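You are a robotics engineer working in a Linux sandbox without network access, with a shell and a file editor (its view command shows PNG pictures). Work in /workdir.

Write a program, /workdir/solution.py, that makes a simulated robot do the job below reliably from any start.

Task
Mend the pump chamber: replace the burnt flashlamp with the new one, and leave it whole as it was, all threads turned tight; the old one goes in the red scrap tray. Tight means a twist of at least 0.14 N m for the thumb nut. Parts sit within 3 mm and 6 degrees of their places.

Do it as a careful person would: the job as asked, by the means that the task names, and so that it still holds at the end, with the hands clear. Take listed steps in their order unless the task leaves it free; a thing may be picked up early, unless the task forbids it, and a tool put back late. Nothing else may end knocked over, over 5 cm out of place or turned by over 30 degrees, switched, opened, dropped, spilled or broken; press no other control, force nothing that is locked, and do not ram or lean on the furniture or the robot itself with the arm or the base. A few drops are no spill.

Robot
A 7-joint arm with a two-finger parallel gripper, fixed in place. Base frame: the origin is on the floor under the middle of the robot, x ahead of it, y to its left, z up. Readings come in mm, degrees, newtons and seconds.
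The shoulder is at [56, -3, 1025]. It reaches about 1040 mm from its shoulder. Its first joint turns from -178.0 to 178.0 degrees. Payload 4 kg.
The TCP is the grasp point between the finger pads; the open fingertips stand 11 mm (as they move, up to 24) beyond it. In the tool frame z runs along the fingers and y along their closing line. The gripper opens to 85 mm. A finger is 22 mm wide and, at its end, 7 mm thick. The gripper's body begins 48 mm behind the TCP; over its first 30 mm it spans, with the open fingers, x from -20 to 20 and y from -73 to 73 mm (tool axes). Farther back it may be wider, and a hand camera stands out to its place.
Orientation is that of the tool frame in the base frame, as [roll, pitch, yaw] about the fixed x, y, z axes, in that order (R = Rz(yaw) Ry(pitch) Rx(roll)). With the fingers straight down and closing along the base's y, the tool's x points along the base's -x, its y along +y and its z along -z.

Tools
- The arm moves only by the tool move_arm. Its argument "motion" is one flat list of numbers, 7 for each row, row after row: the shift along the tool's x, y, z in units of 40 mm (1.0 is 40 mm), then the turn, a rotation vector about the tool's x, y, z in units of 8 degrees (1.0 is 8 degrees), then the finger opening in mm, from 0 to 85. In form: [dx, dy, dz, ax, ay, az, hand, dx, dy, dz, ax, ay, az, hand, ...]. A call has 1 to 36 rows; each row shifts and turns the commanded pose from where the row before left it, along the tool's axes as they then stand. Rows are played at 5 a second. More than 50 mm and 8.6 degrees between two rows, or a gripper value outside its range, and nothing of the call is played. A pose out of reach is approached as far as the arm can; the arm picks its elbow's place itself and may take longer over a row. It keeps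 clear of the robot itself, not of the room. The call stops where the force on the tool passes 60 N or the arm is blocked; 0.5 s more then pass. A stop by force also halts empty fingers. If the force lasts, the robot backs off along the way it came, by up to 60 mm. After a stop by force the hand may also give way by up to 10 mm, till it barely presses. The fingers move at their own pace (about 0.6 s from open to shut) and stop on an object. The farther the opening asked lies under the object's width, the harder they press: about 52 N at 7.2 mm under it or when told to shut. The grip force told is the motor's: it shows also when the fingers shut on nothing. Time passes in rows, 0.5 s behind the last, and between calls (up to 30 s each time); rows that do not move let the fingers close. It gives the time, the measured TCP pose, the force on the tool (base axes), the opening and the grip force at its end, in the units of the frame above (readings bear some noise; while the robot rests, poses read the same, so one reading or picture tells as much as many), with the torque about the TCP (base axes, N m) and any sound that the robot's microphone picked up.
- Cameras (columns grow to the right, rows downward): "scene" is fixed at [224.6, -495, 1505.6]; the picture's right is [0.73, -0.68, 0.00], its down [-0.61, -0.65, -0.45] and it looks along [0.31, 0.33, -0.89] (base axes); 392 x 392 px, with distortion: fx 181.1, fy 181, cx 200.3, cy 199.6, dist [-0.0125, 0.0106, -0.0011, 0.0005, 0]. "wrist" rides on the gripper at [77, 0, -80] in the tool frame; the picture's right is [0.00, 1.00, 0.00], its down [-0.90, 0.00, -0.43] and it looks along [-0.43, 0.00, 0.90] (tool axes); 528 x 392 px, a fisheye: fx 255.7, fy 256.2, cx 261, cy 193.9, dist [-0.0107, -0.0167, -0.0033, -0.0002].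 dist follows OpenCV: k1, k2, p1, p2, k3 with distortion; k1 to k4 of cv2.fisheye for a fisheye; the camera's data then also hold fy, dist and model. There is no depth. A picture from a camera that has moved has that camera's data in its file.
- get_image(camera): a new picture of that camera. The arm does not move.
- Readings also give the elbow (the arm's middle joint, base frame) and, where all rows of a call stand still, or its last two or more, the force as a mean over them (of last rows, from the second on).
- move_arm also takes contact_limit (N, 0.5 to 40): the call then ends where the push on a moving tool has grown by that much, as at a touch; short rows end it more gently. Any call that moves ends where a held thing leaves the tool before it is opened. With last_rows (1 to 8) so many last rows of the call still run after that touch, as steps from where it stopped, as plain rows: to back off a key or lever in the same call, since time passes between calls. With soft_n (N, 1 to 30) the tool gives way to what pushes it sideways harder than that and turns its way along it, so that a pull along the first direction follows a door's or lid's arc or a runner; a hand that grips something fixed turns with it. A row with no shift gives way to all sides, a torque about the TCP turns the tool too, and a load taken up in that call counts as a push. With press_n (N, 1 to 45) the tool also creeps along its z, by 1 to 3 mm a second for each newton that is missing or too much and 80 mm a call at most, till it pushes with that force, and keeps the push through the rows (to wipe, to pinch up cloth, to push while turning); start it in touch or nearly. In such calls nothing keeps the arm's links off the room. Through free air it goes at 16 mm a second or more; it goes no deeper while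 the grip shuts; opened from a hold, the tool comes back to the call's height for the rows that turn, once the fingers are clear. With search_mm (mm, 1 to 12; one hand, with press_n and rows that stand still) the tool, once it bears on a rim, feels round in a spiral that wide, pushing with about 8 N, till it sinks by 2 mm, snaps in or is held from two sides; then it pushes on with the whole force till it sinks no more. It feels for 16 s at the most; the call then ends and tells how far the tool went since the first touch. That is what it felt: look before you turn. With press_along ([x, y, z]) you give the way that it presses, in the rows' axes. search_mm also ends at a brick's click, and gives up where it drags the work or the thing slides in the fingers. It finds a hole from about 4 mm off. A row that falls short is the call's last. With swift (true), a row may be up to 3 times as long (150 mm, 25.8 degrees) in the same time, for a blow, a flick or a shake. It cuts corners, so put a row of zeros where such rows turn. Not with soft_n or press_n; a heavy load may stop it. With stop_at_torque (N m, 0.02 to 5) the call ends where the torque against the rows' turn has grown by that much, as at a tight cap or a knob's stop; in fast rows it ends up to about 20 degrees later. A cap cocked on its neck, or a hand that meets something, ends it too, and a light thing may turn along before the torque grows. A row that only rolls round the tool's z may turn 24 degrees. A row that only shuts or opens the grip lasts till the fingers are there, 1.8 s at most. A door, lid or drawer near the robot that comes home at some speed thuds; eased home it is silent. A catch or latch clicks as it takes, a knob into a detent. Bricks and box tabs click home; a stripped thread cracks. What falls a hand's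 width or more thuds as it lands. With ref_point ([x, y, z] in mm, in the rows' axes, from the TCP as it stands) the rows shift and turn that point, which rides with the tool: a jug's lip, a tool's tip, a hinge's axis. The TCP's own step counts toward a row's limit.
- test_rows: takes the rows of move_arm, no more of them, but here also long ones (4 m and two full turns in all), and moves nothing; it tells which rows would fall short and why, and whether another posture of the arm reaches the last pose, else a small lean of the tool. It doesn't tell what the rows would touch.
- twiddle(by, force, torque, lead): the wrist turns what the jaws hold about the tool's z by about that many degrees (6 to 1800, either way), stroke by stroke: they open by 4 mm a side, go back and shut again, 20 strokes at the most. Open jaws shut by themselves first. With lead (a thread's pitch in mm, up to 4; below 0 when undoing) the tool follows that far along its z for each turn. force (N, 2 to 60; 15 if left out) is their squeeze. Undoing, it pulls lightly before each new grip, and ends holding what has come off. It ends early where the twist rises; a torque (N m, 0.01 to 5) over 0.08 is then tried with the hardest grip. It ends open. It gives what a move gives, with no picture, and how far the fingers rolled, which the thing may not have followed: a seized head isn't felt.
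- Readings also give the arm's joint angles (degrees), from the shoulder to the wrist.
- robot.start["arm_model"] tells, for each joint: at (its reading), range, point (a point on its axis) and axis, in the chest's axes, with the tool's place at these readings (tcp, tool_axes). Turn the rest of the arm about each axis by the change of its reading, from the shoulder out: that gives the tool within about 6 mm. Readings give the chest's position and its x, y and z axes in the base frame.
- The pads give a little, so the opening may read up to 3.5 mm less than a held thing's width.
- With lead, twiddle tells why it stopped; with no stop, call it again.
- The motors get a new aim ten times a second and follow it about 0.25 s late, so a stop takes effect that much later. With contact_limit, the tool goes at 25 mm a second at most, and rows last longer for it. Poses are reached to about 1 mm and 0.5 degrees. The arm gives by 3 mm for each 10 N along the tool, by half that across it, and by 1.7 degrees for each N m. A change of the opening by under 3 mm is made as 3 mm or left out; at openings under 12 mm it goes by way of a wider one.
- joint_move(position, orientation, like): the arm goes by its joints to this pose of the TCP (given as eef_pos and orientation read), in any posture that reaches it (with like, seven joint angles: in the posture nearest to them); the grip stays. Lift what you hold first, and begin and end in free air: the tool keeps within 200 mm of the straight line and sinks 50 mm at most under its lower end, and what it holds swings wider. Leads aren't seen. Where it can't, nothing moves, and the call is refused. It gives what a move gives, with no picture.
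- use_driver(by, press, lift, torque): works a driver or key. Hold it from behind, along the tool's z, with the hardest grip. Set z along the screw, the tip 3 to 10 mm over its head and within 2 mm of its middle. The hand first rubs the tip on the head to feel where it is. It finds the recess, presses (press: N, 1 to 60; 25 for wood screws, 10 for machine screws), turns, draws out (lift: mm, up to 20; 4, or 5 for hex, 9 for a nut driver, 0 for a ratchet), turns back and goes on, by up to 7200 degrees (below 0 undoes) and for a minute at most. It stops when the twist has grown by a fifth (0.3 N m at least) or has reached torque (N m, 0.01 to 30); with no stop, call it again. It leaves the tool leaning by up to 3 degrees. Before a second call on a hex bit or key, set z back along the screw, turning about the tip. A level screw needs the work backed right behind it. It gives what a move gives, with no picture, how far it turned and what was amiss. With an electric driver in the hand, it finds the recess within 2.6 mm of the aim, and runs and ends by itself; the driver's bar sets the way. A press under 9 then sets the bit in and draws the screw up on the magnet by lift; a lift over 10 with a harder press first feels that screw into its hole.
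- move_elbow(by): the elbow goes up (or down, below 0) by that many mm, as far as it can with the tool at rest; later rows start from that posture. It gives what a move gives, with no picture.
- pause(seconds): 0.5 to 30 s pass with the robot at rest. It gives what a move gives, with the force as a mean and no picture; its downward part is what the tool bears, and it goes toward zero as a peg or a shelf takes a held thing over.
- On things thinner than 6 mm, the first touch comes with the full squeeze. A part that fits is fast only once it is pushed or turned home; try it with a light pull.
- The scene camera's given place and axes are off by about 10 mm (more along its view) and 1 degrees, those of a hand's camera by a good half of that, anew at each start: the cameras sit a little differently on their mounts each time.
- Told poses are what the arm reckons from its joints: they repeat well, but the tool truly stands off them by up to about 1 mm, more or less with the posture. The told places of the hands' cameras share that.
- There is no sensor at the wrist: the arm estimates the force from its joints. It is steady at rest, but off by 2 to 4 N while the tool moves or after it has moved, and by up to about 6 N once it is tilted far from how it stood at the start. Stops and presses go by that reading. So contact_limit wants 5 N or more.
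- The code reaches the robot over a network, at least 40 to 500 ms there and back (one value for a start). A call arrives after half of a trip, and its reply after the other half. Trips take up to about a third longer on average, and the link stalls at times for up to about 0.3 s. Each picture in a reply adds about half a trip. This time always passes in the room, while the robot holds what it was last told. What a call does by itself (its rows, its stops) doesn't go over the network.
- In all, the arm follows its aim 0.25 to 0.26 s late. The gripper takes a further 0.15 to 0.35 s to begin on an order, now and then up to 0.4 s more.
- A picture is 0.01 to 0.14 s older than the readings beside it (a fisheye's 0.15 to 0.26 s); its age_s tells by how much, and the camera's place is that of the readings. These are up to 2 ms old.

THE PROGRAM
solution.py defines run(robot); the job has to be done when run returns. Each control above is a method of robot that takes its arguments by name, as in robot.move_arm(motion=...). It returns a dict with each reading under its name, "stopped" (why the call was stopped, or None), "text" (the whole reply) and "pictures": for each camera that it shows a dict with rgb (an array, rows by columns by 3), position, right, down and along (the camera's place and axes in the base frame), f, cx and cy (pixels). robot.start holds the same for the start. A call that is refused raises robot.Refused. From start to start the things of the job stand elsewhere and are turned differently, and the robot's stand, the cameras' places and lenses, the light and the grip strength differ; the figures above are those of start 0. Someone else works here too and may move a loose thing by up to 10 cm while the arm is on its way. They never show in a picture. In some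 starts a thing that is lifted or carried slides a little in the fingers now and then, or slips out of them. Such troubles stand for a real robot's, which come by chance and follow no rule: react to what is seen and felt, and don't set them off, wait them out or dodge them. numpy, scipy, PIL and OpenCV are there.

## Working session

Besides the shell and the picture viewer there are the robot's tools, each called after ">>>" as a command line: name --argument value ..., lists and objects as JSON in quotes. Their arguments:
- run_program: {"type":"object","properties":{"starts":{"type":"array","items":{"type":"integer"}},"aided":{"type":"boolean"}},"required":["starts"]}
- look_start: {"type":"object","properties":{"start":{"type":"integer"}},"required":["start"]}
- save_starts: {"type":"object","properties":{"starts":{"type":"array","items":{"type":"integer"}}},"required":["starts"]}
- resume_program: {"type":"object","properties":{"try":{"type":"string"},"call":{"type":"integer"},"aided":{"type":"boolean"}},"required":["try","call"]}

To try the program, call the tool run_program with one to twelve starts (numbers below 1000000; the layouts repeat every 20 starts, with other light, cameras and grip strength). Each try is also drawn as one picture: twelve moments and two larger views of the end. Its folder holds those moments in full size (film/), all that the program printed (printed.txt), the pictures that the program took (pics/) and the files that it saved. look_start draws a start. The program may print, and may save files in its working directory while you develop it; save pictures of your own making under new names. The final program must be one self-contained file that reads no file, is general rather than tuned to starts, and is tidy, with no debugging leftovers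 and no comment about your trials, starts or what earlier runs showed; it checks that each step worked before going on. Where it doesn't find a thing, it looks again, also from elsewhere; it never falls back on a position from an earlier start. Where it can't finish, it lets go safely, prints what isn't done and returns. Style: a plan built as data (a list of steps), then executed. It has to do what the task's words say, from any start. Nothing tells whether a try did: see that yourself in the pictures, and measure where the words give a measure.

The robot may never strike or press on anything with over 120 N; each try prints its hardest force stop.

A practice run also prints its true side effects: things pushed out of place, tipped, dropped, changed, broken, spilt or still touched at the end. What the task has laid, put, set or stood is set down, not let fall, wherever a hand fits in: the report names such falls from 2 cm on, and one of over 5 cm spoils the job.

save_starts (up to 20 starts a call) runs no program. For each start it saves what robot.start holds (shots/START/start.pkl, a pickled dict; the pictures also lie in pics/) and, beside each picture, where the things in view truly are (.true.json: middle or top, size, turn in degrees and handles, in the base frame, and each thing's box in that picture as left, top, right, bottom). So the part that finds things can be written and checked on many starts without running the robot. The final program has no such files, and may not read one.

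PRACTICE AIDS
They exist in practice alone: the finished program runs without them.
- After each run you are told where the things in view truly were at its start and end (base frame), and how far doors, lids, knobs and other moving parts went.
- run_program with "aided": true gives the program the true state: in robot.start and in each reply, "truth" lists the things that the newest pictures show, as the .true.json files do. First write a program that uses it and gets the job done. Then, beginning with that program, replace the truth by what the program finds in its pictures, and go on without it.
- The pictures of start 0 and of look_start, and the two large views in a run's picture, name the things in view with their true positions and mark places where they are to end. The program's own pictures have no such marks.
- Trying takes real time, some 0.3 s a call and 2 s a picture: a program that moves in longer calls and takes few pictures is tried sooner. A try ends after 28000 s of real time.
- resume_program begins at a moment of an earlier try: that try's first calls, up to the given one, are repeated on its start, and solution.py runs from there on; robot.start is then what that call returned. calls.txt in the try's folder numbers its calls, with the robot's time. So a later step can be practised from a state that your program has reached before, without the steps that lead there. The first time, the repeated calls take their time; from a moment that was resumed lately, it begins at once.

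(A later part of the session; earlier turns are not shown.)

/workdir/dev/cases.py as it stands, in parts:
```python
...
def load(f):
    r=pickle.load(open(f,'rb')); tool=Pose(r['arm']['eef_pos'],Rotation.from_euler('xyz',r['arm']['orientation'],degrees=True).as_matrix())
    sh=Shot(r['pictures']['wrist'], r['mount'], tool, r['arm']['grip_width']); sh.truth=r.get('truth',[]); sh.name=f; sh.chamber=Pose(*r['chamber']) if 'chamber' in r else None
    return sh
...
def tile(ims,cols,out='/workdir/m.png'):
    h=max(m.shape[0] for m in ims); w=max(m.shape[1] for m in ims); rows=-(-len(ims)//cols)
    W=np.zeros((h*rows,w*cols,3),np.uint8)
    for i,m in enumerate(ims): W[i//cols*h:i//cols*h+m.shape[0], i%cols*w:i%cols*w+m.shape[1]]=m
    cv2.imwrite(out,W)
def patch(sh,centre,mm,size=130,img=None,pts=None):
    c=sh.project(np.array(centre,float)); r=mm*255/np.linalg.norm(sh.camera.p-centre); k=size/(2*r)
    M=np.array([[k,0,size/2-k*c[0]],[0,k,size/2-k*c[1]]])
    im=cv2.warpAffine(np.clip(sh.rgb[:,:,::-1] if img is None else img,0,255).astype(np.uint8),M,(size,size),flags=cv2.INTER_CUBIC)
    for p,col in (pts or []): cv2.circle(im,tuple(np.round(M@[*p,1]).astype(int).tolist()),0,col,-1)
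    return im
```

```bash
cd /workdir && grep -n "=== STEP take_off-leftclip" runs/034_start459/log.txt; awk '/=== STEP take_off-leftclip/{f=1} f' runs/034_start459/log.txt | head -150 | cut -c1-230
```

```text
216:=== STEP take_off-leftclip
=== STEP take_off-leftclip
    fetch.reach_for.travel.cross_to 577.3 [478.3 37.3 1036.0] [-179.9 -0.1 -90.0] F [-0 -2 0] w 52.4 0.0  
    fetch.reach_for.travel.cross_to 578.9 [560.1 105.6 1039.1] [-179.8 0.0 -90.1] F [-0 -0 2] w 52.4 0.1  
    fetch.reach_for.travel.set_fingers 580.1 [560.1 105.7 1039.0] [-179.8 0.0 -90.1] F [-0 -1 2] w 44.4 0.0  
  pic 046_take_off-leftclip_take_off-fetch-reach_for
  fit fetch.reach_for.take_stock.fit share 0.53 step [-0.2 -0.1 -0.3 0.0 0.0 -0.2] at [403.8 40.9 924.2] yaw 89.7 
  fit fetch.reach_for.take_stock.fit share 0.90 step [0.8 -0.6 -0.1 0.0 0.0 -0.4] at [479.4 38.5 920.6] yaw 89.7 
  pic 047_take_off-leftclip_reach_for-approach-there-confirm
  fit approach.there.confirm.fit share 0.99 step [-0.1 -0.0 -0.3 0.0 0.0 0.1] at [560.3 105.1 953.7] yaw 90.1 
    fetch.reach_for.approach.go 583.0 [560.3 104.7 1004.3] [-179.8 0.0 -90.1] F [2 -1 2] w 44.4 0.1  
  pic 048_take_off-leftclip_reach_for-approach-there-confirm
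  fit approach.there.confirm.fit share 0.96 step [0.3 0.2 -0.4 0.0 0.0 0.2] at [560.1 105.4 953.3] yaw 90.2 
    fetch.reach_for.approach.go 585.2 [560.2 105.6 974.1] [179.7 0.2 -90.1] F [2 -2 1] w 44.4 0.2  
  pic 049_take_off-leftclip_fetch-reach_for-approach-confirm
  fit reach_for.approach.confirm.fit share 0.95 step [0.5 0.2 -0.0 0.0 0.0 -0.3] at [559.9 105.9 953.3] yaw 89.9 
    fetch.reach_for.pick_up.set_fingers 586.6 [560.1 105.6 974.4] [179.7 0.2 -89.6] F [1 -2 1] w 32.0 36.4  
  pic 050_take_off-leftclip_take_off-fetch-reach_for-pick_up
  fit fetch.reach_for.pick_up.fit share 0.95 step [-0.4 0.2 0.1 -0.0 -0.0 0.0] at [559.8 105.5 953.3] yaw 90.4 
    fetch.reach_for.pick_up.go 588.6 [560.5 105.3 1004.5] [179.7 0.2 -89.6] F [-1 0 -1] w 32.0 36.8  ['heard: pop']
    take_off.set_aside.set_down.cross_to 590.7 [475.3 113.1 990.2] [179.9 0.2 -90.0] F [1 -2 0] w 20.5 0.0 stopped in row 8: the held thing left the tool; the commanded pose is now the measured one 
!!! TROUBLE take_off-leftclip it slipped out of the fingers
    views_round.look_from.travel.cross_to 591.9 [474.9 113.0 1037.0] [179.9 0.2 -90.0] F [1 1 1] w 20.5 0.1  
    views_round.look_from.travel.cross_to 593.5 [458.1 82.8 1049.5] [-180.0 0.0 -119.8] F [1 -2 2] w 20.5 0.1  
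    views_round.look_from.travel.set_fingers 595.3 [458.2 82.9 1049.4] [-180.0 0.0 -119.7] F [0 -2 2] w 85.1 0.0  
  pic 051_take_off-leftclip_search-find_loose-views_round-look_from
        truth ('reflector hood', (478.0, 34.0, 921.0), -87.0, 0)
        truth ('contact clip', (475.0, 91.0, 910.0), 35.0, 90)
    views_round.look_from.travel.cross_to 598.8 [505.3 96.2 1049.4] [180.0 -0.1 -29.6] F [1 -1 0] w 85.1 0.2  
  pic 052_take_off-leftclip_search-find_loose-views_round-look_from
    views_round.look_from.travel.cross_to 602.2 [492.6 142.9 1049.0] [180.0 0.0 59.8] F [-1 -0 0] w 85.1 0.0  
  pic 053_take_off-leftclip_search-find_loose-views_round-look_from
    views_round.look_from.travel.cross_to 605.6 [444.2 130.3 1048.9] [179.8 -0.1 150.2] F [-1 -1 1] w 85.1 0.0  
  pic 054_take_off-leftclip_search-find_loose-views_round-look_from
  fit search.find_loose.take_stock.fit share 0.84 step [-0.3 -0.3 0.8 -0.0 -0.0 0.2] at [404.1 40.6 925.3] yaw 89.9 
  fit search.find_loose.take_stock.fit share 0.69 step [-3.8 0.9 1.3 -0.0 -0.0 3.0] at [478.4 34.7 921.8] yaw 92.7 
  fit find_loose.identify.weigh.fit share 0.03 step [3.2 1.6 -3.2 0.7 3.7 12.1] at [473.5 116.3 965.9] yaw 102.2 
  fit find_loose.identify.weigh.fit share 0.01 step [1.4 -7.3 -0.0 -0.0 0.0 5.3] at [480.3 119.2 914.5] yaw 107.4 
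  fit find_loose.identify.weigh.fit share 0.29 step [1.5 4.6 -3.1 8.5 9.2 -3.6] at [478.1 97.7 921.9] yaw -55.2 
  fit find_loose.identify.weigh.fit share 0.17 step [1.0 0.0 3.8 0.0 -13.4 0.0] at [475.9 94.4 916.5] yaw -62.1 
  fit find_loose.identify.weigh.fit share 0.21 step [0.3 2.2 -5.0 -4.1 3.2 -1.9] at [473.2 98.3 912.6] yaw -58.3 
  fit find_loose.identify.weigh.fit share 0.13 step [2.8 3.0 -0.2 -0.0 -0.0 -10.6] at [477.3 97.6 914.3] yaw -66.5 
  fit find_loose.identify.weigh.fit share 0.15 step [0.7 2.6 4.5 -8.5 -10.0 5.2] at [477.7 98.4 920.9] yaw -60.5 
  fit find_loose.identify.weigh.fit share 0.14 step [0.6 -0.5 -0.2 -0.0 0.0 -8.6] at [477.6 97.7 914.3] yaw -66.2 
  fit find_loose.identify.weigh.fit share 0.31 step [-5.2 -11.0 2.6 -11.6 0.5 -17.7] at [474.6 94.9 906.5] yaw 123.1 
  fit find_loose.identify.weigh.fit share 0.16 step [-1.3 -0.0 0.4 0.0 -5.6 -0.0] at [475.6 94.0 916.4] yaw 118.1 
  fit find_loose.identify.weigh.fit share 0.18 step [3.1 -1.0 -0.5 -8.2 -5.1 9.4] at [472.8 94.5 919.7] yaw -50.7 
  fit find_loose.identify.weigh.fit share 0.18 step [1.6 0.1 -2.3 0.0 -7.3 -0.0] at [475.6 94.6 916.6] yaw -60.9 
  fit find_loose.identify.weigh.fit share 0.29 step [4.2 5.8 1.1 -0.5 -15.0 -12.1] at [478.3 94.4 921.9] yaw -54.4 
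  fit find_loose.identify.weigh.fit share 0.17 step [-1.5 0.0 1.8 -0.0 -13.2 0.0] at [475.9 94.4 916.5] yaw -62.1 
  fit find_loose.identify.weigh.fit share 0.33 step [0.8 5.7 -1.1 -6.2 -4.2 5.9] at [478.0 97.9 921.9] yaw -54.3 
  fit find_loose.identify.weigh.fit share 0.17 step [1.2 0.0 3.8 -0.0 -14.2 -0.0] at [475.9 94.4 916.5] yaw -62.0 
  fit find_loose.identify.weigh.fit share 0.17 step [-2.2 6.4 -0.3 -1.7 -1.8 4.7] at [477.2 94.9 926.3] yaw 123.2 
  fit find_loose.identify.weigh.fit share 0.17 step [0.1 -0.1 -1.7 -0.0 -8.3 0.0] at [475.8 94.0 916.4] yaw 118.3 
  fit find_loose.identify.weigh.fit share 0.36 step [0.3 0.6 -0.1 0.1 -1.4 1.4] at [474.6 95.1 905.8] yaw 124.4 
  fit find_loose.identify.weigh.fit share 0.15 step [-1.3 -0.1 -0.7 0.0 7.9 0.0] at [475.9 94.4 916.5] yaw 117.1 
  fit find_loose.identify.weigh.fit share 0.36 step [-0.2 0.8 -0.2 0.5 -0.5 -1.3] at [474.4 94.8 905.6] yaw -56.6 
  fit find_loose.identify.weigh.fit share 0.17 step [1.3 0.0 0.5 -0.0 5.9 -0.0] at [475.6 94.1 916.4] yaw -61.7 
  fit find_loose.identify.weigh.fit share 0.15 step [-6.0 -2.3 4.5 4.0 -11.9 18.3] at [473.9 90.6 913.0] yaw -11.4 
  fit find_loose.identify.weigh.fit share 0.10 step [0.1 1.2 0.4 -9.4 -0.0 -0.0] at [475.1 90.8 909.4] yaw 168.6 
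  fit find_loose.identify.weigh.fit share 0.18 step [2.2 6.1 -0.5 -1.1 -16.8 -4.3] at [479.5 91.1 908.4] yaw 34.9 
  fit find_loose.identify.weigh.fit share 0.21 step [2.1 -0.8 -0.0 -0.0 -0.0 0.6] at [480.8 93.0 914.5] yaw 35.6 
  fit find_loose.identify.weigh.fit share 0.14 step [4.0 -1.5 -4.9 1.2 -0.5 -10.9] at [475.1 90.5 911.2] yaw 177.9 
  fit find_loose.identify.weigh.fit share 0.17 step [0.1 0.2 0.9 6.6 0.0 -0.0] at [474.7 91.3 909.6] yaw -2.1 
  fit find_loose.identify.weigh.fit share 0.18 step [3.6 6.8 1.7 -1.4 6.9 -0.3] at [474.9 87.5 909.1] yaw -144.6 
  fit find_loose.identify.weigh.fit share 0.08 step [1.9 -0.3 -0.1 0.0 0.0 -5.6] at [473.1 86.7 914.4] yaw -151.4 
  fit find_loose.identify.weigh.fit share 0.10 step [0.4 -0.6 1.5 -9.2 -0.5 -2.6] at [474.2 94.7 904.9] yaw 125.6 
  fit find_loose.identify.weigh.fit share 0.17 step [1.6 -2.2 -0.1 -0.0 0.0 -3.3] at [471.4 94.6 914.5] yaw 130.5 
  fit find_loose.identify.weigh.fit share 0.22 step [4.6 -0.2 -5.0 0.7 2.0 1.3] at [473.5 88.1 906.9] yaw -144.0 
  fit find_loose.identify.weigh.fit share 0.10 step [-2.5 0.0 -0.3 -0.0 -0.4 0.0] at [475.7 89.3 916.5] yaw -144.9 
  fit find_loose.identify.weigh.fit share 0.29 step [6.3 6.7 -0.3 0.9 -1.4 0.9] at [476.6 89.9 914.0] yaw 145.4 
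  fit find_loose.identify.weigh.fit share 0.26 step [0.4 -1.5 -0.3 1.4 0.0 0.0] at [475.6 91.0 909.9] yaw -34.6 
  fit find_loose.identify.weigh.fit share 0.18 step [-4.5 -0.6 4.8 -0.9 4.1 -1.2] at [473.6 88.3 906.4] yaw 38.0 
  fit find_loose.identify.weigh.fit share 0.09 step [3.9 -0.0 0.5 0.0 4.0 0.0] at [477.0 90.3 916.5] yaw 41.6 
  fit find_loose.identify.weigh.fit share 0.16 step [1.1 -0.7 0.3 9.2 -0.6 4.2] at [474.5 96.2 906.6] yaw 127.4 
  fit find_loose.identify.weigh.fit share 0.16 step [0.3 3.4 0.0 -0.0 -0.0 1.6] at [471.6 94.5 914.5] yaw 128.6 
  fit find_loose.identify.weigh.fit share 0.42 step [3.8 -5.0 0.8 2.4 6.9 -11.3] at [475.8 90.7 911.2] yaw 61.6 
  fit find_loose.identify.weigh.fit share 0.42 step [0.6 0.2 0.1 -0.6 0.0 0.0] at [475.6 90.9 910.1] yaw -118.8 
    fetch.reach_for.travel.cross_to 622.7 [476.1 90.5 1036.3] [-179.9 0.4 35.8] F [-1 -0 -0] w 85.1 0.1  
    fetch.reach_for.travel.set_fingers 623.9 [476.0 90.5 1036.3] [-179.9 0.3 35.9] F [-1 -1 -0] w 48.3 0.0  
    fetch.reach_for.travel.go 625.0 [475.9 90.4 1013.8] [179.7 0.1 35.9] F [-1 -2 0] w 48.3 0.1  
  pic 055_take_off-leftclip_take_off-fetch-reach_for
  fit fetch.reach_for.take_stock.fit share 0.53 step [-0.6 0.7 0.1 0.0 0.0 -0.0] at [403.4 40.0 924.6] yaw 89.9 
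  fit fetch.reach_for.take_stock.fit share 0.53 step [-1.3 0.5 0.1 -0.0 -0.0 0.5] at [478.0 33.4 920.5] yaw 93.1 
  pic 056_take_off-leftclip_reach_for-approach-there-confirm
  fit approach.there.confirm.fit share 0.62 step [0.0 0.3 0.3 -1.3 0.0 0.0] at [475.4 90.8 909.5] yaw -118.8 
    fetch.reach_for.approach.go 627.8 [476.1 92.0 978.6] [-180.0 -0.3 34.9] F [-1 2 0] w 48.3 0.1  
  pic 057_take_off-leftclip_reach_for-approach-there-confirm
  fit approach.there.confirm.fit share 0.57 step [-0.0 0.0 0.2 0.2 -0.0 -0.0] at [475.2 90.7 909.5] yaw -118.8 
    fetch.reach_for.approach.go 629.9 [475.6 91.0 962.0] [179.9 -0.1 34.9] F [-3 -0 2] w 48.3 0.1 stopped in row 6: the force on the tool changed by as much as was asked; the commanded pos 
  pic 058_take_off-leftclip_fetch-reach_for-approach-confirm
        truth ('contact clip', (475.0, 92.0, 910.0), 36.0, 90)
  fit reach_for.approach.confirm.fit share 0.58 step [0.0 0.2 -0.5 0.7 -0.0 -0.0] at [475.5 91.2 909.5] yaw -118.8 
    fetch.reach_for.approach.go 631.9 [475.2 90.6 1007.4] [-180.0 -0.2 34.9] F [3 -0 -0] w 48.3 0.1  
    views_round.look_from.travel.cross_to 633.0 [474.9 90.6 1037.0] [-180.0 -0.2 34.9] F [2 1 1] w 48.3 0.1  
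    views_round.look_from.travel.cross_to 637.8 [457.4 61.3 1035.8] [179.9 0.0 -122.9] F [1 0 2] w 48.3 0.1  
    views_round.look_from.travel.set_fingers 639.0 [457.4 61.3 1035.9] [179.9 0.0 -122.9] F [1 0 2] w 85.1 0.0  
  pic 059_take_off-leftclip_search-find_loose-views_round-look_from
    views_round.look_from.travel.cross_to 642.4 [504.8 72.8 1036.3] [179.6 0.2 -32.4] F [0 -1 -1] w 85.1 0.0  
  pic 060_take_off-leftclip_search-find_loose-views_round-look_from
    views_round.look_from.travel.cross_to 645.8 [494.5 120.6 1036.8] [179.8 -0.2 57.3] F [0 1 3] w 85.1 0.1  
  pic 061_take_off-leftclip_search-find_loose-views_round-look_from
    views_round.look_from.travel.cross_to 649.2 [445.5 110.0 1036.9] [179.8 0.2 147.5] F [1 0 2] w 85.1 0.0  
  pic 062_take_off-leftclip_search-find_loose-views_round-look_from
  fit search.find_loose.take_stock.fit share 0.84 step [0.7 -0.6 0.7 -0.0 -0.0 0.0] at [404.0 40.7 925.2] yaw 89.9 
  fit search.find_loose.take_stock.fit share 0.70 step [1.1 -0.6 1.2 0.0 0.0 -0.6] at [478.5 34.6 921.7] yaw 92.5 
    views_round.look_from.travel.cross_to 658.6 [536.6 -41.8 1065.2] [179.8 -0.1 -137.3] F [1 -1 0] w 85.1 0.2  
    views_round.look_from.travel.cross_to 659.5 [536.4 -41.4 1064.9] [179.8 -0.2 -137.1] F [1 -1 -0] w 85.1 0.1  
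  pic 063_take_off-leftclip_search-find_loose-views_round-look_from
    views_round.look_from.travel.cross_to 662.9 [586.2 -43.2 1064.9] [-179.9 0.3 -47.1] F [-2 1 1] w 85.1 0.0  
  pic 064_take_off-leftclip_search-find_loose-views_round-look_from
    views_round.look_from.travel.cross_to 666.3 [586.8 6.7 1065.6] [179.7 -0.1 43.2] F [-1 0 0] w 85.1 0.0  
  pic 065_take_off-leftclip_search-find_loose-views_round-look_from
    views_round.look_from.travel.cross_to 669.7 [537.4 7.7 1064.8] [-179.8 -0.3 132.9] F [0 1 1] w 85.1 0.0  
  pic 066_take_off-leftclip_search-find_loose-views_round-look_from
  fit find_loose.identify.weigh.fit share 0.17 step [1.0 -0.4 0.1 0.6 -0.5 1.1] at [475.6 90.8 910.5] yaw 149.8 
  fit find_loose.identify.weigh.fit share 0.16 step [0.1 0.5 0.2 -0.4 0.0 0.0] at [475.1 91.0 909.6] yaw -29.5 
  fit find_loose.identify.weigh.fit share 0.30 step [-3.6 3.2 -7.0 7.9 4.1 -3.5] at [561.7 -21.8 958.1] yaw 92.6 
  fit find_loose.identify.weigh.fit share 0.04 step [5.9 -9.8 0.0 -0.0 0.0 -5.8] at [571.7 -16.4 914.5] yaw 81.5 
  fit find_loose.identify.weigh.fit share 0.79 step [-2.5 6.1 -11.5 20.8 16.2 -4.9] at [560.4 -24.9 954.2] yaw 90.4 
  fit find_loose.identify.weigh.fit share 0.02 step [-2.6 -4.3 -0.0 -0.0 -0.0 1.5] at [564.7 -27.5 914.5] yaw 91.9 
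  fit find_loose.identify.weigh.fit share 0.16 step [10.4 -1.2 3.2 6.8 -6.0 -7.1] at [560.7 -19.7 969.1] yaw -64.6 
  fit find_loose.identify.weigh.fit share 0.04 step [0.0 -4.0 -2.7 -9.4 0.0 -0.0] at [556.0 -18.8 909.5] yaw 115.2 
  fit find_loose.identify.weigh.fit share 0.34 step [-4.4 4.2 -6.5 22.5 16.6 -9.2] at [560.6 -29.6 957.5] yaw -89.6 
  fit find_loose.identify.weigh.fit share 0.01 step [-1.2 2.3 0.0 -0.0 -0.0 0.0] at [562.9 -28.4 914.5] yaw -89.5 
  fit find_loose.identify.weigh.fit share 0.15 step [15.3 -2.1 2.7 1.1 -13.1 -9.3] at [559.8 -28.9 963.5] yaw 103.7 
  fit find_loose.identify.weigh.fit share 0.01 step [-0.0 1.1 3.1 -10.7 0.0 0.0] at [557.4 -26.6 909.5] yaw -76.4 
  fit find_loose.identify.weigh.fit share 0.18 step [13.6 -2.7 -0.3 7.0 -9.4 -9.4] at [564.0 -29.9 963.5] yaw 88.5 
  fit find_loose.identify.weigh.fit share 0.02 step [-0.0 -4.4 0.4 -0.5 -0.0 -0.0] at [568.4 -29.5 909.5] yaw -91.5 
  fit find_loose.identify.weigh.fit share 0.18 step [15.7 1.3 0.3 14.5 -8.8 -17.3] at [560.7 -19.1 961.7] yaw -125.9 
  fit find_loose.identify.weigh.fit share 0.00 step [-0.0 -1.9 0.0 -0.8 -0.0 0.0] at [558.9 -19.3 909.5] yaw 54.1 
  fit find_loose.identify.weigh.fit share 0.19 step [-5.6 -2.8 0.7 -13.0 20.2 -14.4] at [559.4 -26.7 962.7] yaw -94.5 
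  fit find_loose.identify.weigh.fit share 0.00 step [2.7 0.0 1.1 0.0 4.6 -0.0] at [557.8 -29.1 916.5] yaw -98.1 
  fit find_loose.identify.weigh.fit share 0.49 step [-0.2 -0.1 -0.3 0.3 -1.6 -0.1] at [560.3 -25.1 954.5] yaw 90.5 
  fit find_loose.identify.weigh.fit share 0.01 step [-0.2 4.1 0.0 -0.0 0.0 -0.5] at [564.4 -25.3 914.5] yaw 91.0 
  fit find_loose.identify.weigh.fit share 0.90 step [0.2 -0.1 -0.0 -0.1 -1.5 0.2] at [560.3 -25.1 954.2] yaw -89.4 
  fit find_loose.identify.weigh.fit share 0.01 step [-0.4 4.7 -0.0 0.0 0.0 0.4] at [565.0 -24.7 914.5] yaw -89.0 
  fit find_loose.identify.weigh.fit share 0.18 step [-2.9 -11.9 1.0 -1.9 -1.4 1.4] at [557.4 -25.6 942.3] yaw -1.0 
  fit find_loose.identify.weigh.fit share 0.02 step [0.2 -0.0 0.3 0.0 0.6 0.0] at [557.6 -25.9 916.5] yaw -0.4 
  fit find_loose.identify.weigh.fit share 0.18 step [1.5 1.3 0.8 2.1 1.9 43.0] at [561.1 -26.2 955.7] yaw -90.8 
  fit find_loose.identify.weigh.fit share 0.03 step [0.1 -3.7 -4.4 11.1 -0.0 0.0] at [556.6 -22.7 909.5] yaw 89.2 
  fit find_loose.identify.weigh.fit share 0.12 step [-1.0 -11.9 0.8 -7.3 2.1 4.7] at [561.3 -23.7 942.3] yaw -177.0 
  fit find_loose.identify.weigh.fit share 0.07 step [-0.0 0.0 1.6 -0.0 3.4 -0.0] at [561.3 -22.1 916.5] yaw -174.0 
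  fit find_loose.identify.weigh.fit share 0.15 step [-0.5 1.2 0.5 -0.7 -0.5 -40.4] at [559.9 -26.1 954.6] yaw 91.7 
  fit find_loose.identify.weigh.fit share 0.02 step [-0.0 -0.4 -5.0 3.3 0.0 0.0] at [564.9 -25.6 909.5] yaw -88.3 
  fit find_loose.identify.weigh.fit share 0.43 step [2.7 -0.6 1.0 1.5 0.3 13.4] at [561.3 -22.2 953.6] yaw 90.4 
  fit find_loose.identify.weigh.fit share 0.02 step [5.4 0.0 1.8 0.0 -8.1 -0.0] at [563.0 -16.8 916.5] yaw 82.6 
  fit find_loose.identify.weigh.fit share 0.34 step [-5.8 -0.1 -5.9 -0.7 3.9 0.5] at [560.5 -30.9 959.9] yaw -106.5 
  fit find_loose.identify.weigh.fit share 0.00 step [0.0 0.0 0.0 0.0 0.0 0.0] at [560.5 -30.9 909.5] yaw 73.5 
  fit find_loose.identify.weigh.fit share 0.16 step [0.4 1.3 -13.5 4.3 -5.5 -0.2] at [559.9 -25.9 940.6] yaw -179.8 
  fit find_loose.identify.weigh.fit share 0.06 step [0.5 0.8 0.0 0.0 -0.0 -0.5] at [559.4 -26.7 914.5] yaw 179.8 
```

```bash
cd /workdir/dev && cat > t459.py <<'E'
from cases import *
fs=sorted(glob.glob('/workdir/runs/034_start459/0[56]*.pkl'))
fs=[f for f in fs if 51<=int(f.split('/')[-1][:3])<=62]
ims=[]
for f in fs:
    sh=load(f); im=patch(sh,np.array([476,75,915.]),70,size=330); cv2.putText(im,f.split('/')[-1][:3],(4,16),0,0.5,(0,0,255),1); ims.append(im)
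tile(ims,4)
E
python t459.py
```

```text
(no output)
```

View /workdir/m.png

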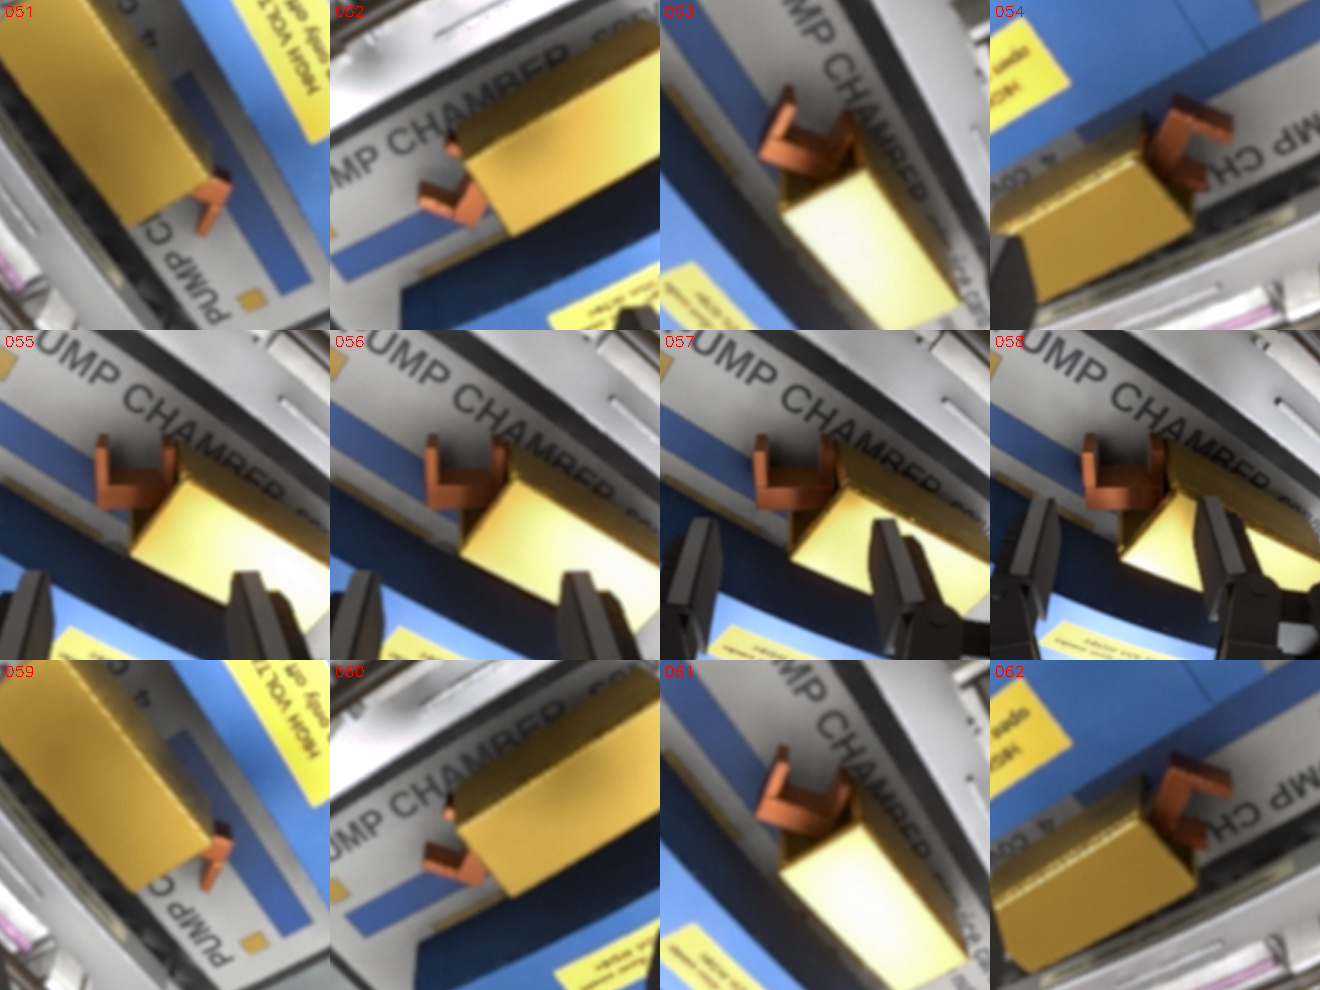

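```bash
cd /workdir && grep -n "\.tool\b" dev/eye.py; grep -n "shot\.tool\|\.fingers" dev/job.py dev/*.py | head; for d in runs/03[0-4]_start*; do grep -h "pick_up.set_fingers" $d/log.txt | awk '{for(i=1;i<=NF;i++) if($i=="w") print $(i+2)}' | sort -n | tail -1; done | sort -n | tr '\n' ' '; echo; grep -h "screw_down.turn_nut" runs/033_start45[2-5]/log.txt | cut -c1-330
```

```text
128:        self.mount, self.tool, self.fingers = mount, tool, finger_solids(opening)
149:        eye, points = self.tool.local(self.camera.p), self.tool.local(points)
dev/eye.py:128:        self.mount, self.tool, self.fingers = mount, tool, finger_solids(opening)
dev/eye.py:150:        for finger in self.fingers:
dev/eye_v1.py:78:        self.mount, self.tool, self.fingers = mount, tool, finger_solids(opening)
dev/eye_v1.py:100:        for finger in self.fingers:
dev/eye_v2.py:112:        self.mount, self.tool, self.fingers = mount, tool, finger_solids(opening)
dev/eye_v2.py:134:        for finger in self.fingers:
dev/eye_v5.py:124:        self.mount, self.tool, self.fingers = mount, tool, finger_solids(opening)
dev/eye_v5.py:146:        for finger in self.fingers:
dev/eye_v7.py:128:        self.mount, self.tool, self.fingers = mount, tool, finger_solids(opening)
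dev/eye_v7.py:150:        for finger in self.fingers:
34.2 35.2 37.0 37.2 37.8 38.4 38.5 39.1 39.2 39.3 39.5 40.0 40.4 41.3 41.7 42.2 42.5 43.0 43.3 43.5 44.0 44.0 44.1 45.3 45.3 45.4 45.5 46.2 46.2 46.3 47.2 47.5 48.0 48.0 48.2 48.2 48.2 48.2 50.4 51.2 52.0 52.9 54.6 56.3 56.3 57.8 66.4 
    put_on.screw_down.turn_nut 922.0 [659.7 189.2 1005.6] [179.5 0.0 -150.3] F [0 0 -0] w 32.4 0.0  ['fingers rolled: 780.0', 'strokes: 5']
    put_on.screw_down.turn_nut 994.7 [660.0 189.3 1003.5] [179.8 0.8 -150.6] F [-0 0 -2] w 32.4 0.0  ['fingers rolled: 900.0', 'strokes: 6']
    put_on.screw_down.turn_nut 1046.8 [660.2 188.4 1001.4] [-179.7 -0.1 -53.6] F [-0 2 0] w 32.8 0.1 the twist at the wrist rose to the torque asked for ['fingers rolled: 501.0', 'strokes: 5']
    put_on.screw_down.turn_nut 1058.4 [660.6 187.9 1001.3] [180.0 -0.2 -57.8] F [0 1 -0] w 32.0 0.1 the twist at the wrist rose to the torque asked for ['fingers rolled: 2.0', 'strokes: 2']
    put_on.screw_down.turn_nut 1149.1 [659.8 -7.1 1002.4] [-172.7 -1.2 -170.4] F [1 2 -0] w 32.8 0.0  ['fingers rolled: 800.0', 'strokes: 5']
    put_on.screw_down.turn_nut 1212.1 [660.0 -7.2 1000.4] [-172.3 -1.3 -171.0] F [-1 3 1] w 32.8 0.0  ['fingers rolled: 720.0', 'strokes: 5']
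    put_on.screw_down.turn_nut 1281.3 [659.5 -7.4 999.3] [175.4 -4.0 -32.8] F [0 1 0] w 33.6 0.1 the twist at the wrist rose to the torque asked for ['fingers rolled: 630.0', 'strokes: 6']
    put_on.screw_down.turn_nut 1294.0 [659.3 -7.5 999.1] [178.0 -4.1 -38.4] F [1 1 -0] w 32.0 0.1 the twist at the wrist rose to the torque asked for ['fingers rolled: 2.0', 'strokes: 2']
    put_on.screw_down.turn_nut 988.8 [560.5 -10.8 1006.5] [179.4 -0.2 159.9] F [1 -0 -1] w 32.4 0.1  ['fingers rolled: 830.0', 'strokes: 6']
    put_on.screw_down.turn_nut 1061.2 [561.2 -11.3 1004.7] [179.6 0.5 159.7] F [1 0 -0] w 32.4 0.1  ['fingers rolled: 900.0', 'strokes: 6']
    put_on.screw_down.turn_nut 1113.3 [561.0 -11.2 1003.2] [-179.7 -0.1 -56.5] F [1 -1 -1] w 32.9 0.1 the twist at the wrist rose to the torque asked for ['fingers rolled: 450.0', 'strokes: 5']
    put_on.screw_down.turn_nut 1125.4 [561.1 -11.4 1003.0] [-179.8 -0.1 -62.6] F [1 1 -0] w 32.0 0.1 the twist at the wrist rose to the torque asked for ['fingers rolled: 2.0', 'strokes: 2']
    put_on.screw_down.turn_nut 1215.7 [560.8 -209.6 1007.1] [179.6 0.1 149.8] F [0 -0 -0] w 32.4 0.1  ['fingers rolled: 840.0', 'strokes: 6']
    put_on.screw_down.turn_nut 1288.0 [560.8 -209.0 1004.2] [-179.9 0.8 149.6] F [1 0 -1] w 32.4 0.0  ['fingers rolled: 900.0', 'strokes: 6']
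    put_on.screw_down.turn_nut 1340.5 [560.7 -209.0 1003.2] [-179.8 -0.6 -61.0] F [2 0 0] w 32.9 0.1 the twist at the wrist rose to the torque asked for ['fingers rolled: 424.0', 'strokes: 5']
    put_on.screw_down.turn_nut 1352.5 [560.7 -208.9 1003.2] [-179.8 -0.6 -64.7] F [0 0 0] w 32.0 0.1 the twist at the wrist rose to the torque asked for ['fingers rolled: 1.0', 'strokes: 2']
    put_on.screw_down.turn_nut 955.6 [510.6 138.6 1005.3] [179.2 1.5 -140.6] F [-1 -0 -1] w 32.6 0.1  ['fingers rolled: 770.0', 'strokes: 5']
    put_on.screw_down.turn_nut 1015.2 [510.4 138.5 1003.0] [179.6 1.5 -150.9] F [0 -1 1] w 31.8 0.1  ['fingers rolled: 730.0', 'strokes: 5']
    put_on.screw_down.turn_nut 1082.5 [510.9 138.7 1001.8] [-179.6 -0.3 -25.4] F [-0 -1 -0] w 31.8 0.1 the twist at the wrist rose to the torque asked for ['fingers rolled: 645.0', 'strokes: 6']
    put_on.screw_down.turn_nut 1094.4 [511.2 138.6 1002.0] [-179.9 -0.4 -28.8] F [-1 -1 -1] w 31.8 0.0 the twist at the wrist rose to the torque asked for ['fingers rolled: 2.0', 'strokes: 2']
    put_on.screw_down.turn_nut 1184.7 [511.0 -60.4 1006.2] [179.7 0.4 139.8] F [-1 -1 1] w 32.6 0.0  ['fingers rolled: 850.0', 'strokes: 6']
    put_on.screw_down.turn_nut 1245.6 [510.2 -59.2 1003.4] [-179.7 0.6 139.6] F [-1 -1 -0] w 32.6 0.0  ['fingers rolled: 720.0', 'strokes: 5']
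    put_on.screw_down.turn_nut 1311.2 [510.9 -60.1 1001.2] [-180.0 -1.2 -60.2] F [1 -1 -0] w 32.9 0.1 the twist at the wrist rose to the torque asked for ['fingers rolled: 604.0', 'strokes: 6']
    put_on.screw_down.turn_nut 1323.1 [510.9 -60.2 1001.2] [-179.9 -1.2 -64.8] F [0 -1 -0] w 31.8 0.1 the twist at the wrist rose to the torque asked for ['fingers rolled: 1.0', 'strokes: 2']
    put_on.screw_down.turn_nut 973.3 [460.1 188.9 1005.3] [-179.3 0.2 -120.2] F [-0 -0 1] w 32.5 0.1  ['fingers rolled: 750.0', 'strokes: 5']
    put_on.screw_down.turn_nut 1047.0 [460.1 188.9 1003.1] [-179.6 0.3 -141.1] F [-2 0 1] w 32.5 0.0  ['fingers rolled: 920.0', 'strokes: 6']
    put_on.screw_down.turn_nut 1099.2 [459.7 189.1 1001.7] [-179.9 -0.6 -51.2] F [-2 0 1] w 32.8 0.0 the twist at the wrist rose to the torque asked for ['fingers rolled: 501.0', 'strokes: 5']
    put_on.screw_down.turn_nut 1110.7 [459.7 189.1 1001.7] [-180.0 -0.6 -57.5] F [-2 1 1] w 32.0 0.0 the twist at the wrist rose to the torque asked for ['fingers rolled: 1.0', 'strokes: 2']
    put_on.screw_down.turn_nut 1195.3 [459.8 -9.4 1005.3] [-179.6 -0.7 -169.7] F [-1 -0 1] w 32.5 0.0  ['fingers rolled: 800.0', 'strokes: 5']
    put_on.screw_down.turn_nut 1267.2 [460.4 -9.4 1003.4] [179.5 -0.9 -170.3] F [-1 0 2] w 32.5 0.1  ['fingers rolled: 900.0', 'strokes: 6']
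    put_on.screw_down.turn_nut 1320.5 [459.8 -9.0 1002.4] [179.9 1.1 -61.3] F [-1 -1 0] w 32.8 0.0 the twist at the wrist rose to the torque asked for ['fingers rolled: 457.0', 'strokes: 5']
    put_on.screw_down.turn_nut 1332.2 [459.9 -9.1 1002.3] [179.9 1.2 -70.5] F [-0 1 0] w 32.0 0.1 the twist at the wrist rose to the torque asked for ['fingers rolled: 1.0', 'strokes: 2']
```

```bash
cd /workdir && for d in runs/03[0-4]_start*; do echo "$(grep -h "pick_up.set_fingers" $d/log.txt | awk '{for(i=1;i<=NF;i++) if($i=="w") print $(i+2)}' | sort -n | tail -1) $d"; done | sort -n | sed -n '1,4p;$p' ; for d in runs/03[0-4]_start*; do echo "$(grep -h "pick_up.set_fingers" $d/log.txt | awk '{for(i=1;i<=NF;i++) if($i=="w") print $(i+2)}' | sort -n | tail -1) $d"; done | sort -n | tail -5; ls -t dev | head -12; ls runs/035*; cat dev/tw*.py 2>/dev/null | head -80
```

```text
34.2 runs/033_start463
35.2 runs/032_start446
37.0 runs/034_start459
37.2 runs/033_start459
66.4 runs/032_start444
54.6 runs/030_start413
56.3 runs/030_start415
56.3 runs/032_start449
57.8 runs/032_start448
66.4 runs/032_start444
t459.py
sol.py
twist.py
ver2.py
ver.py
eye_v7.py
job_v7.py
job.py
build.sh
slide.py
eye.py
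g3.pkl
calls.txt
film
film.png
log.txt
pics
printed.txt
solution.py

# ======== dev: measures the twist that each nut stands after the job
def measure_twist(job, part):
    arm = job.arm; aim = part.seat @ part.kind.plain_grasp().pose
    job.travel(aim.raised(40), 36); arm.go(aim, step=5); arm.line_up(aim)
    arm.play([np.zeros(6)] * 5); zero = arm.reply['torque'][2]
    arm.set_fingers(0); out = []
    for k in range(13):
        arm.play([np.array([0, 0, 0, 0, 0, 1.0 / 8 * (k > 0)])] + [np.zeros(6)] * 4)
        truth = arm.robot.get_image(camera='wrist')['truth']
        yaw = [t['yaw'] for t in truth if t['name'] == 'thumb nut' and np.linalg.norm(np.array(t['centre']) - part.seat.p) < 9]
        out.append('%.2f@%s' % (arm.reply['torque'][2] - zero, '%.0f' % yaw[0] if yaw else '?'))
    log('TWIST', part.name, ' '.join(out))
    arm.set_fingers(36); arm.go(arm.tool.raised(40), step=10)
PLAN[-1:-1] = [('measure', measure_twist, 'left nut'), ('measure', measure_twist, 'right nut')]
```

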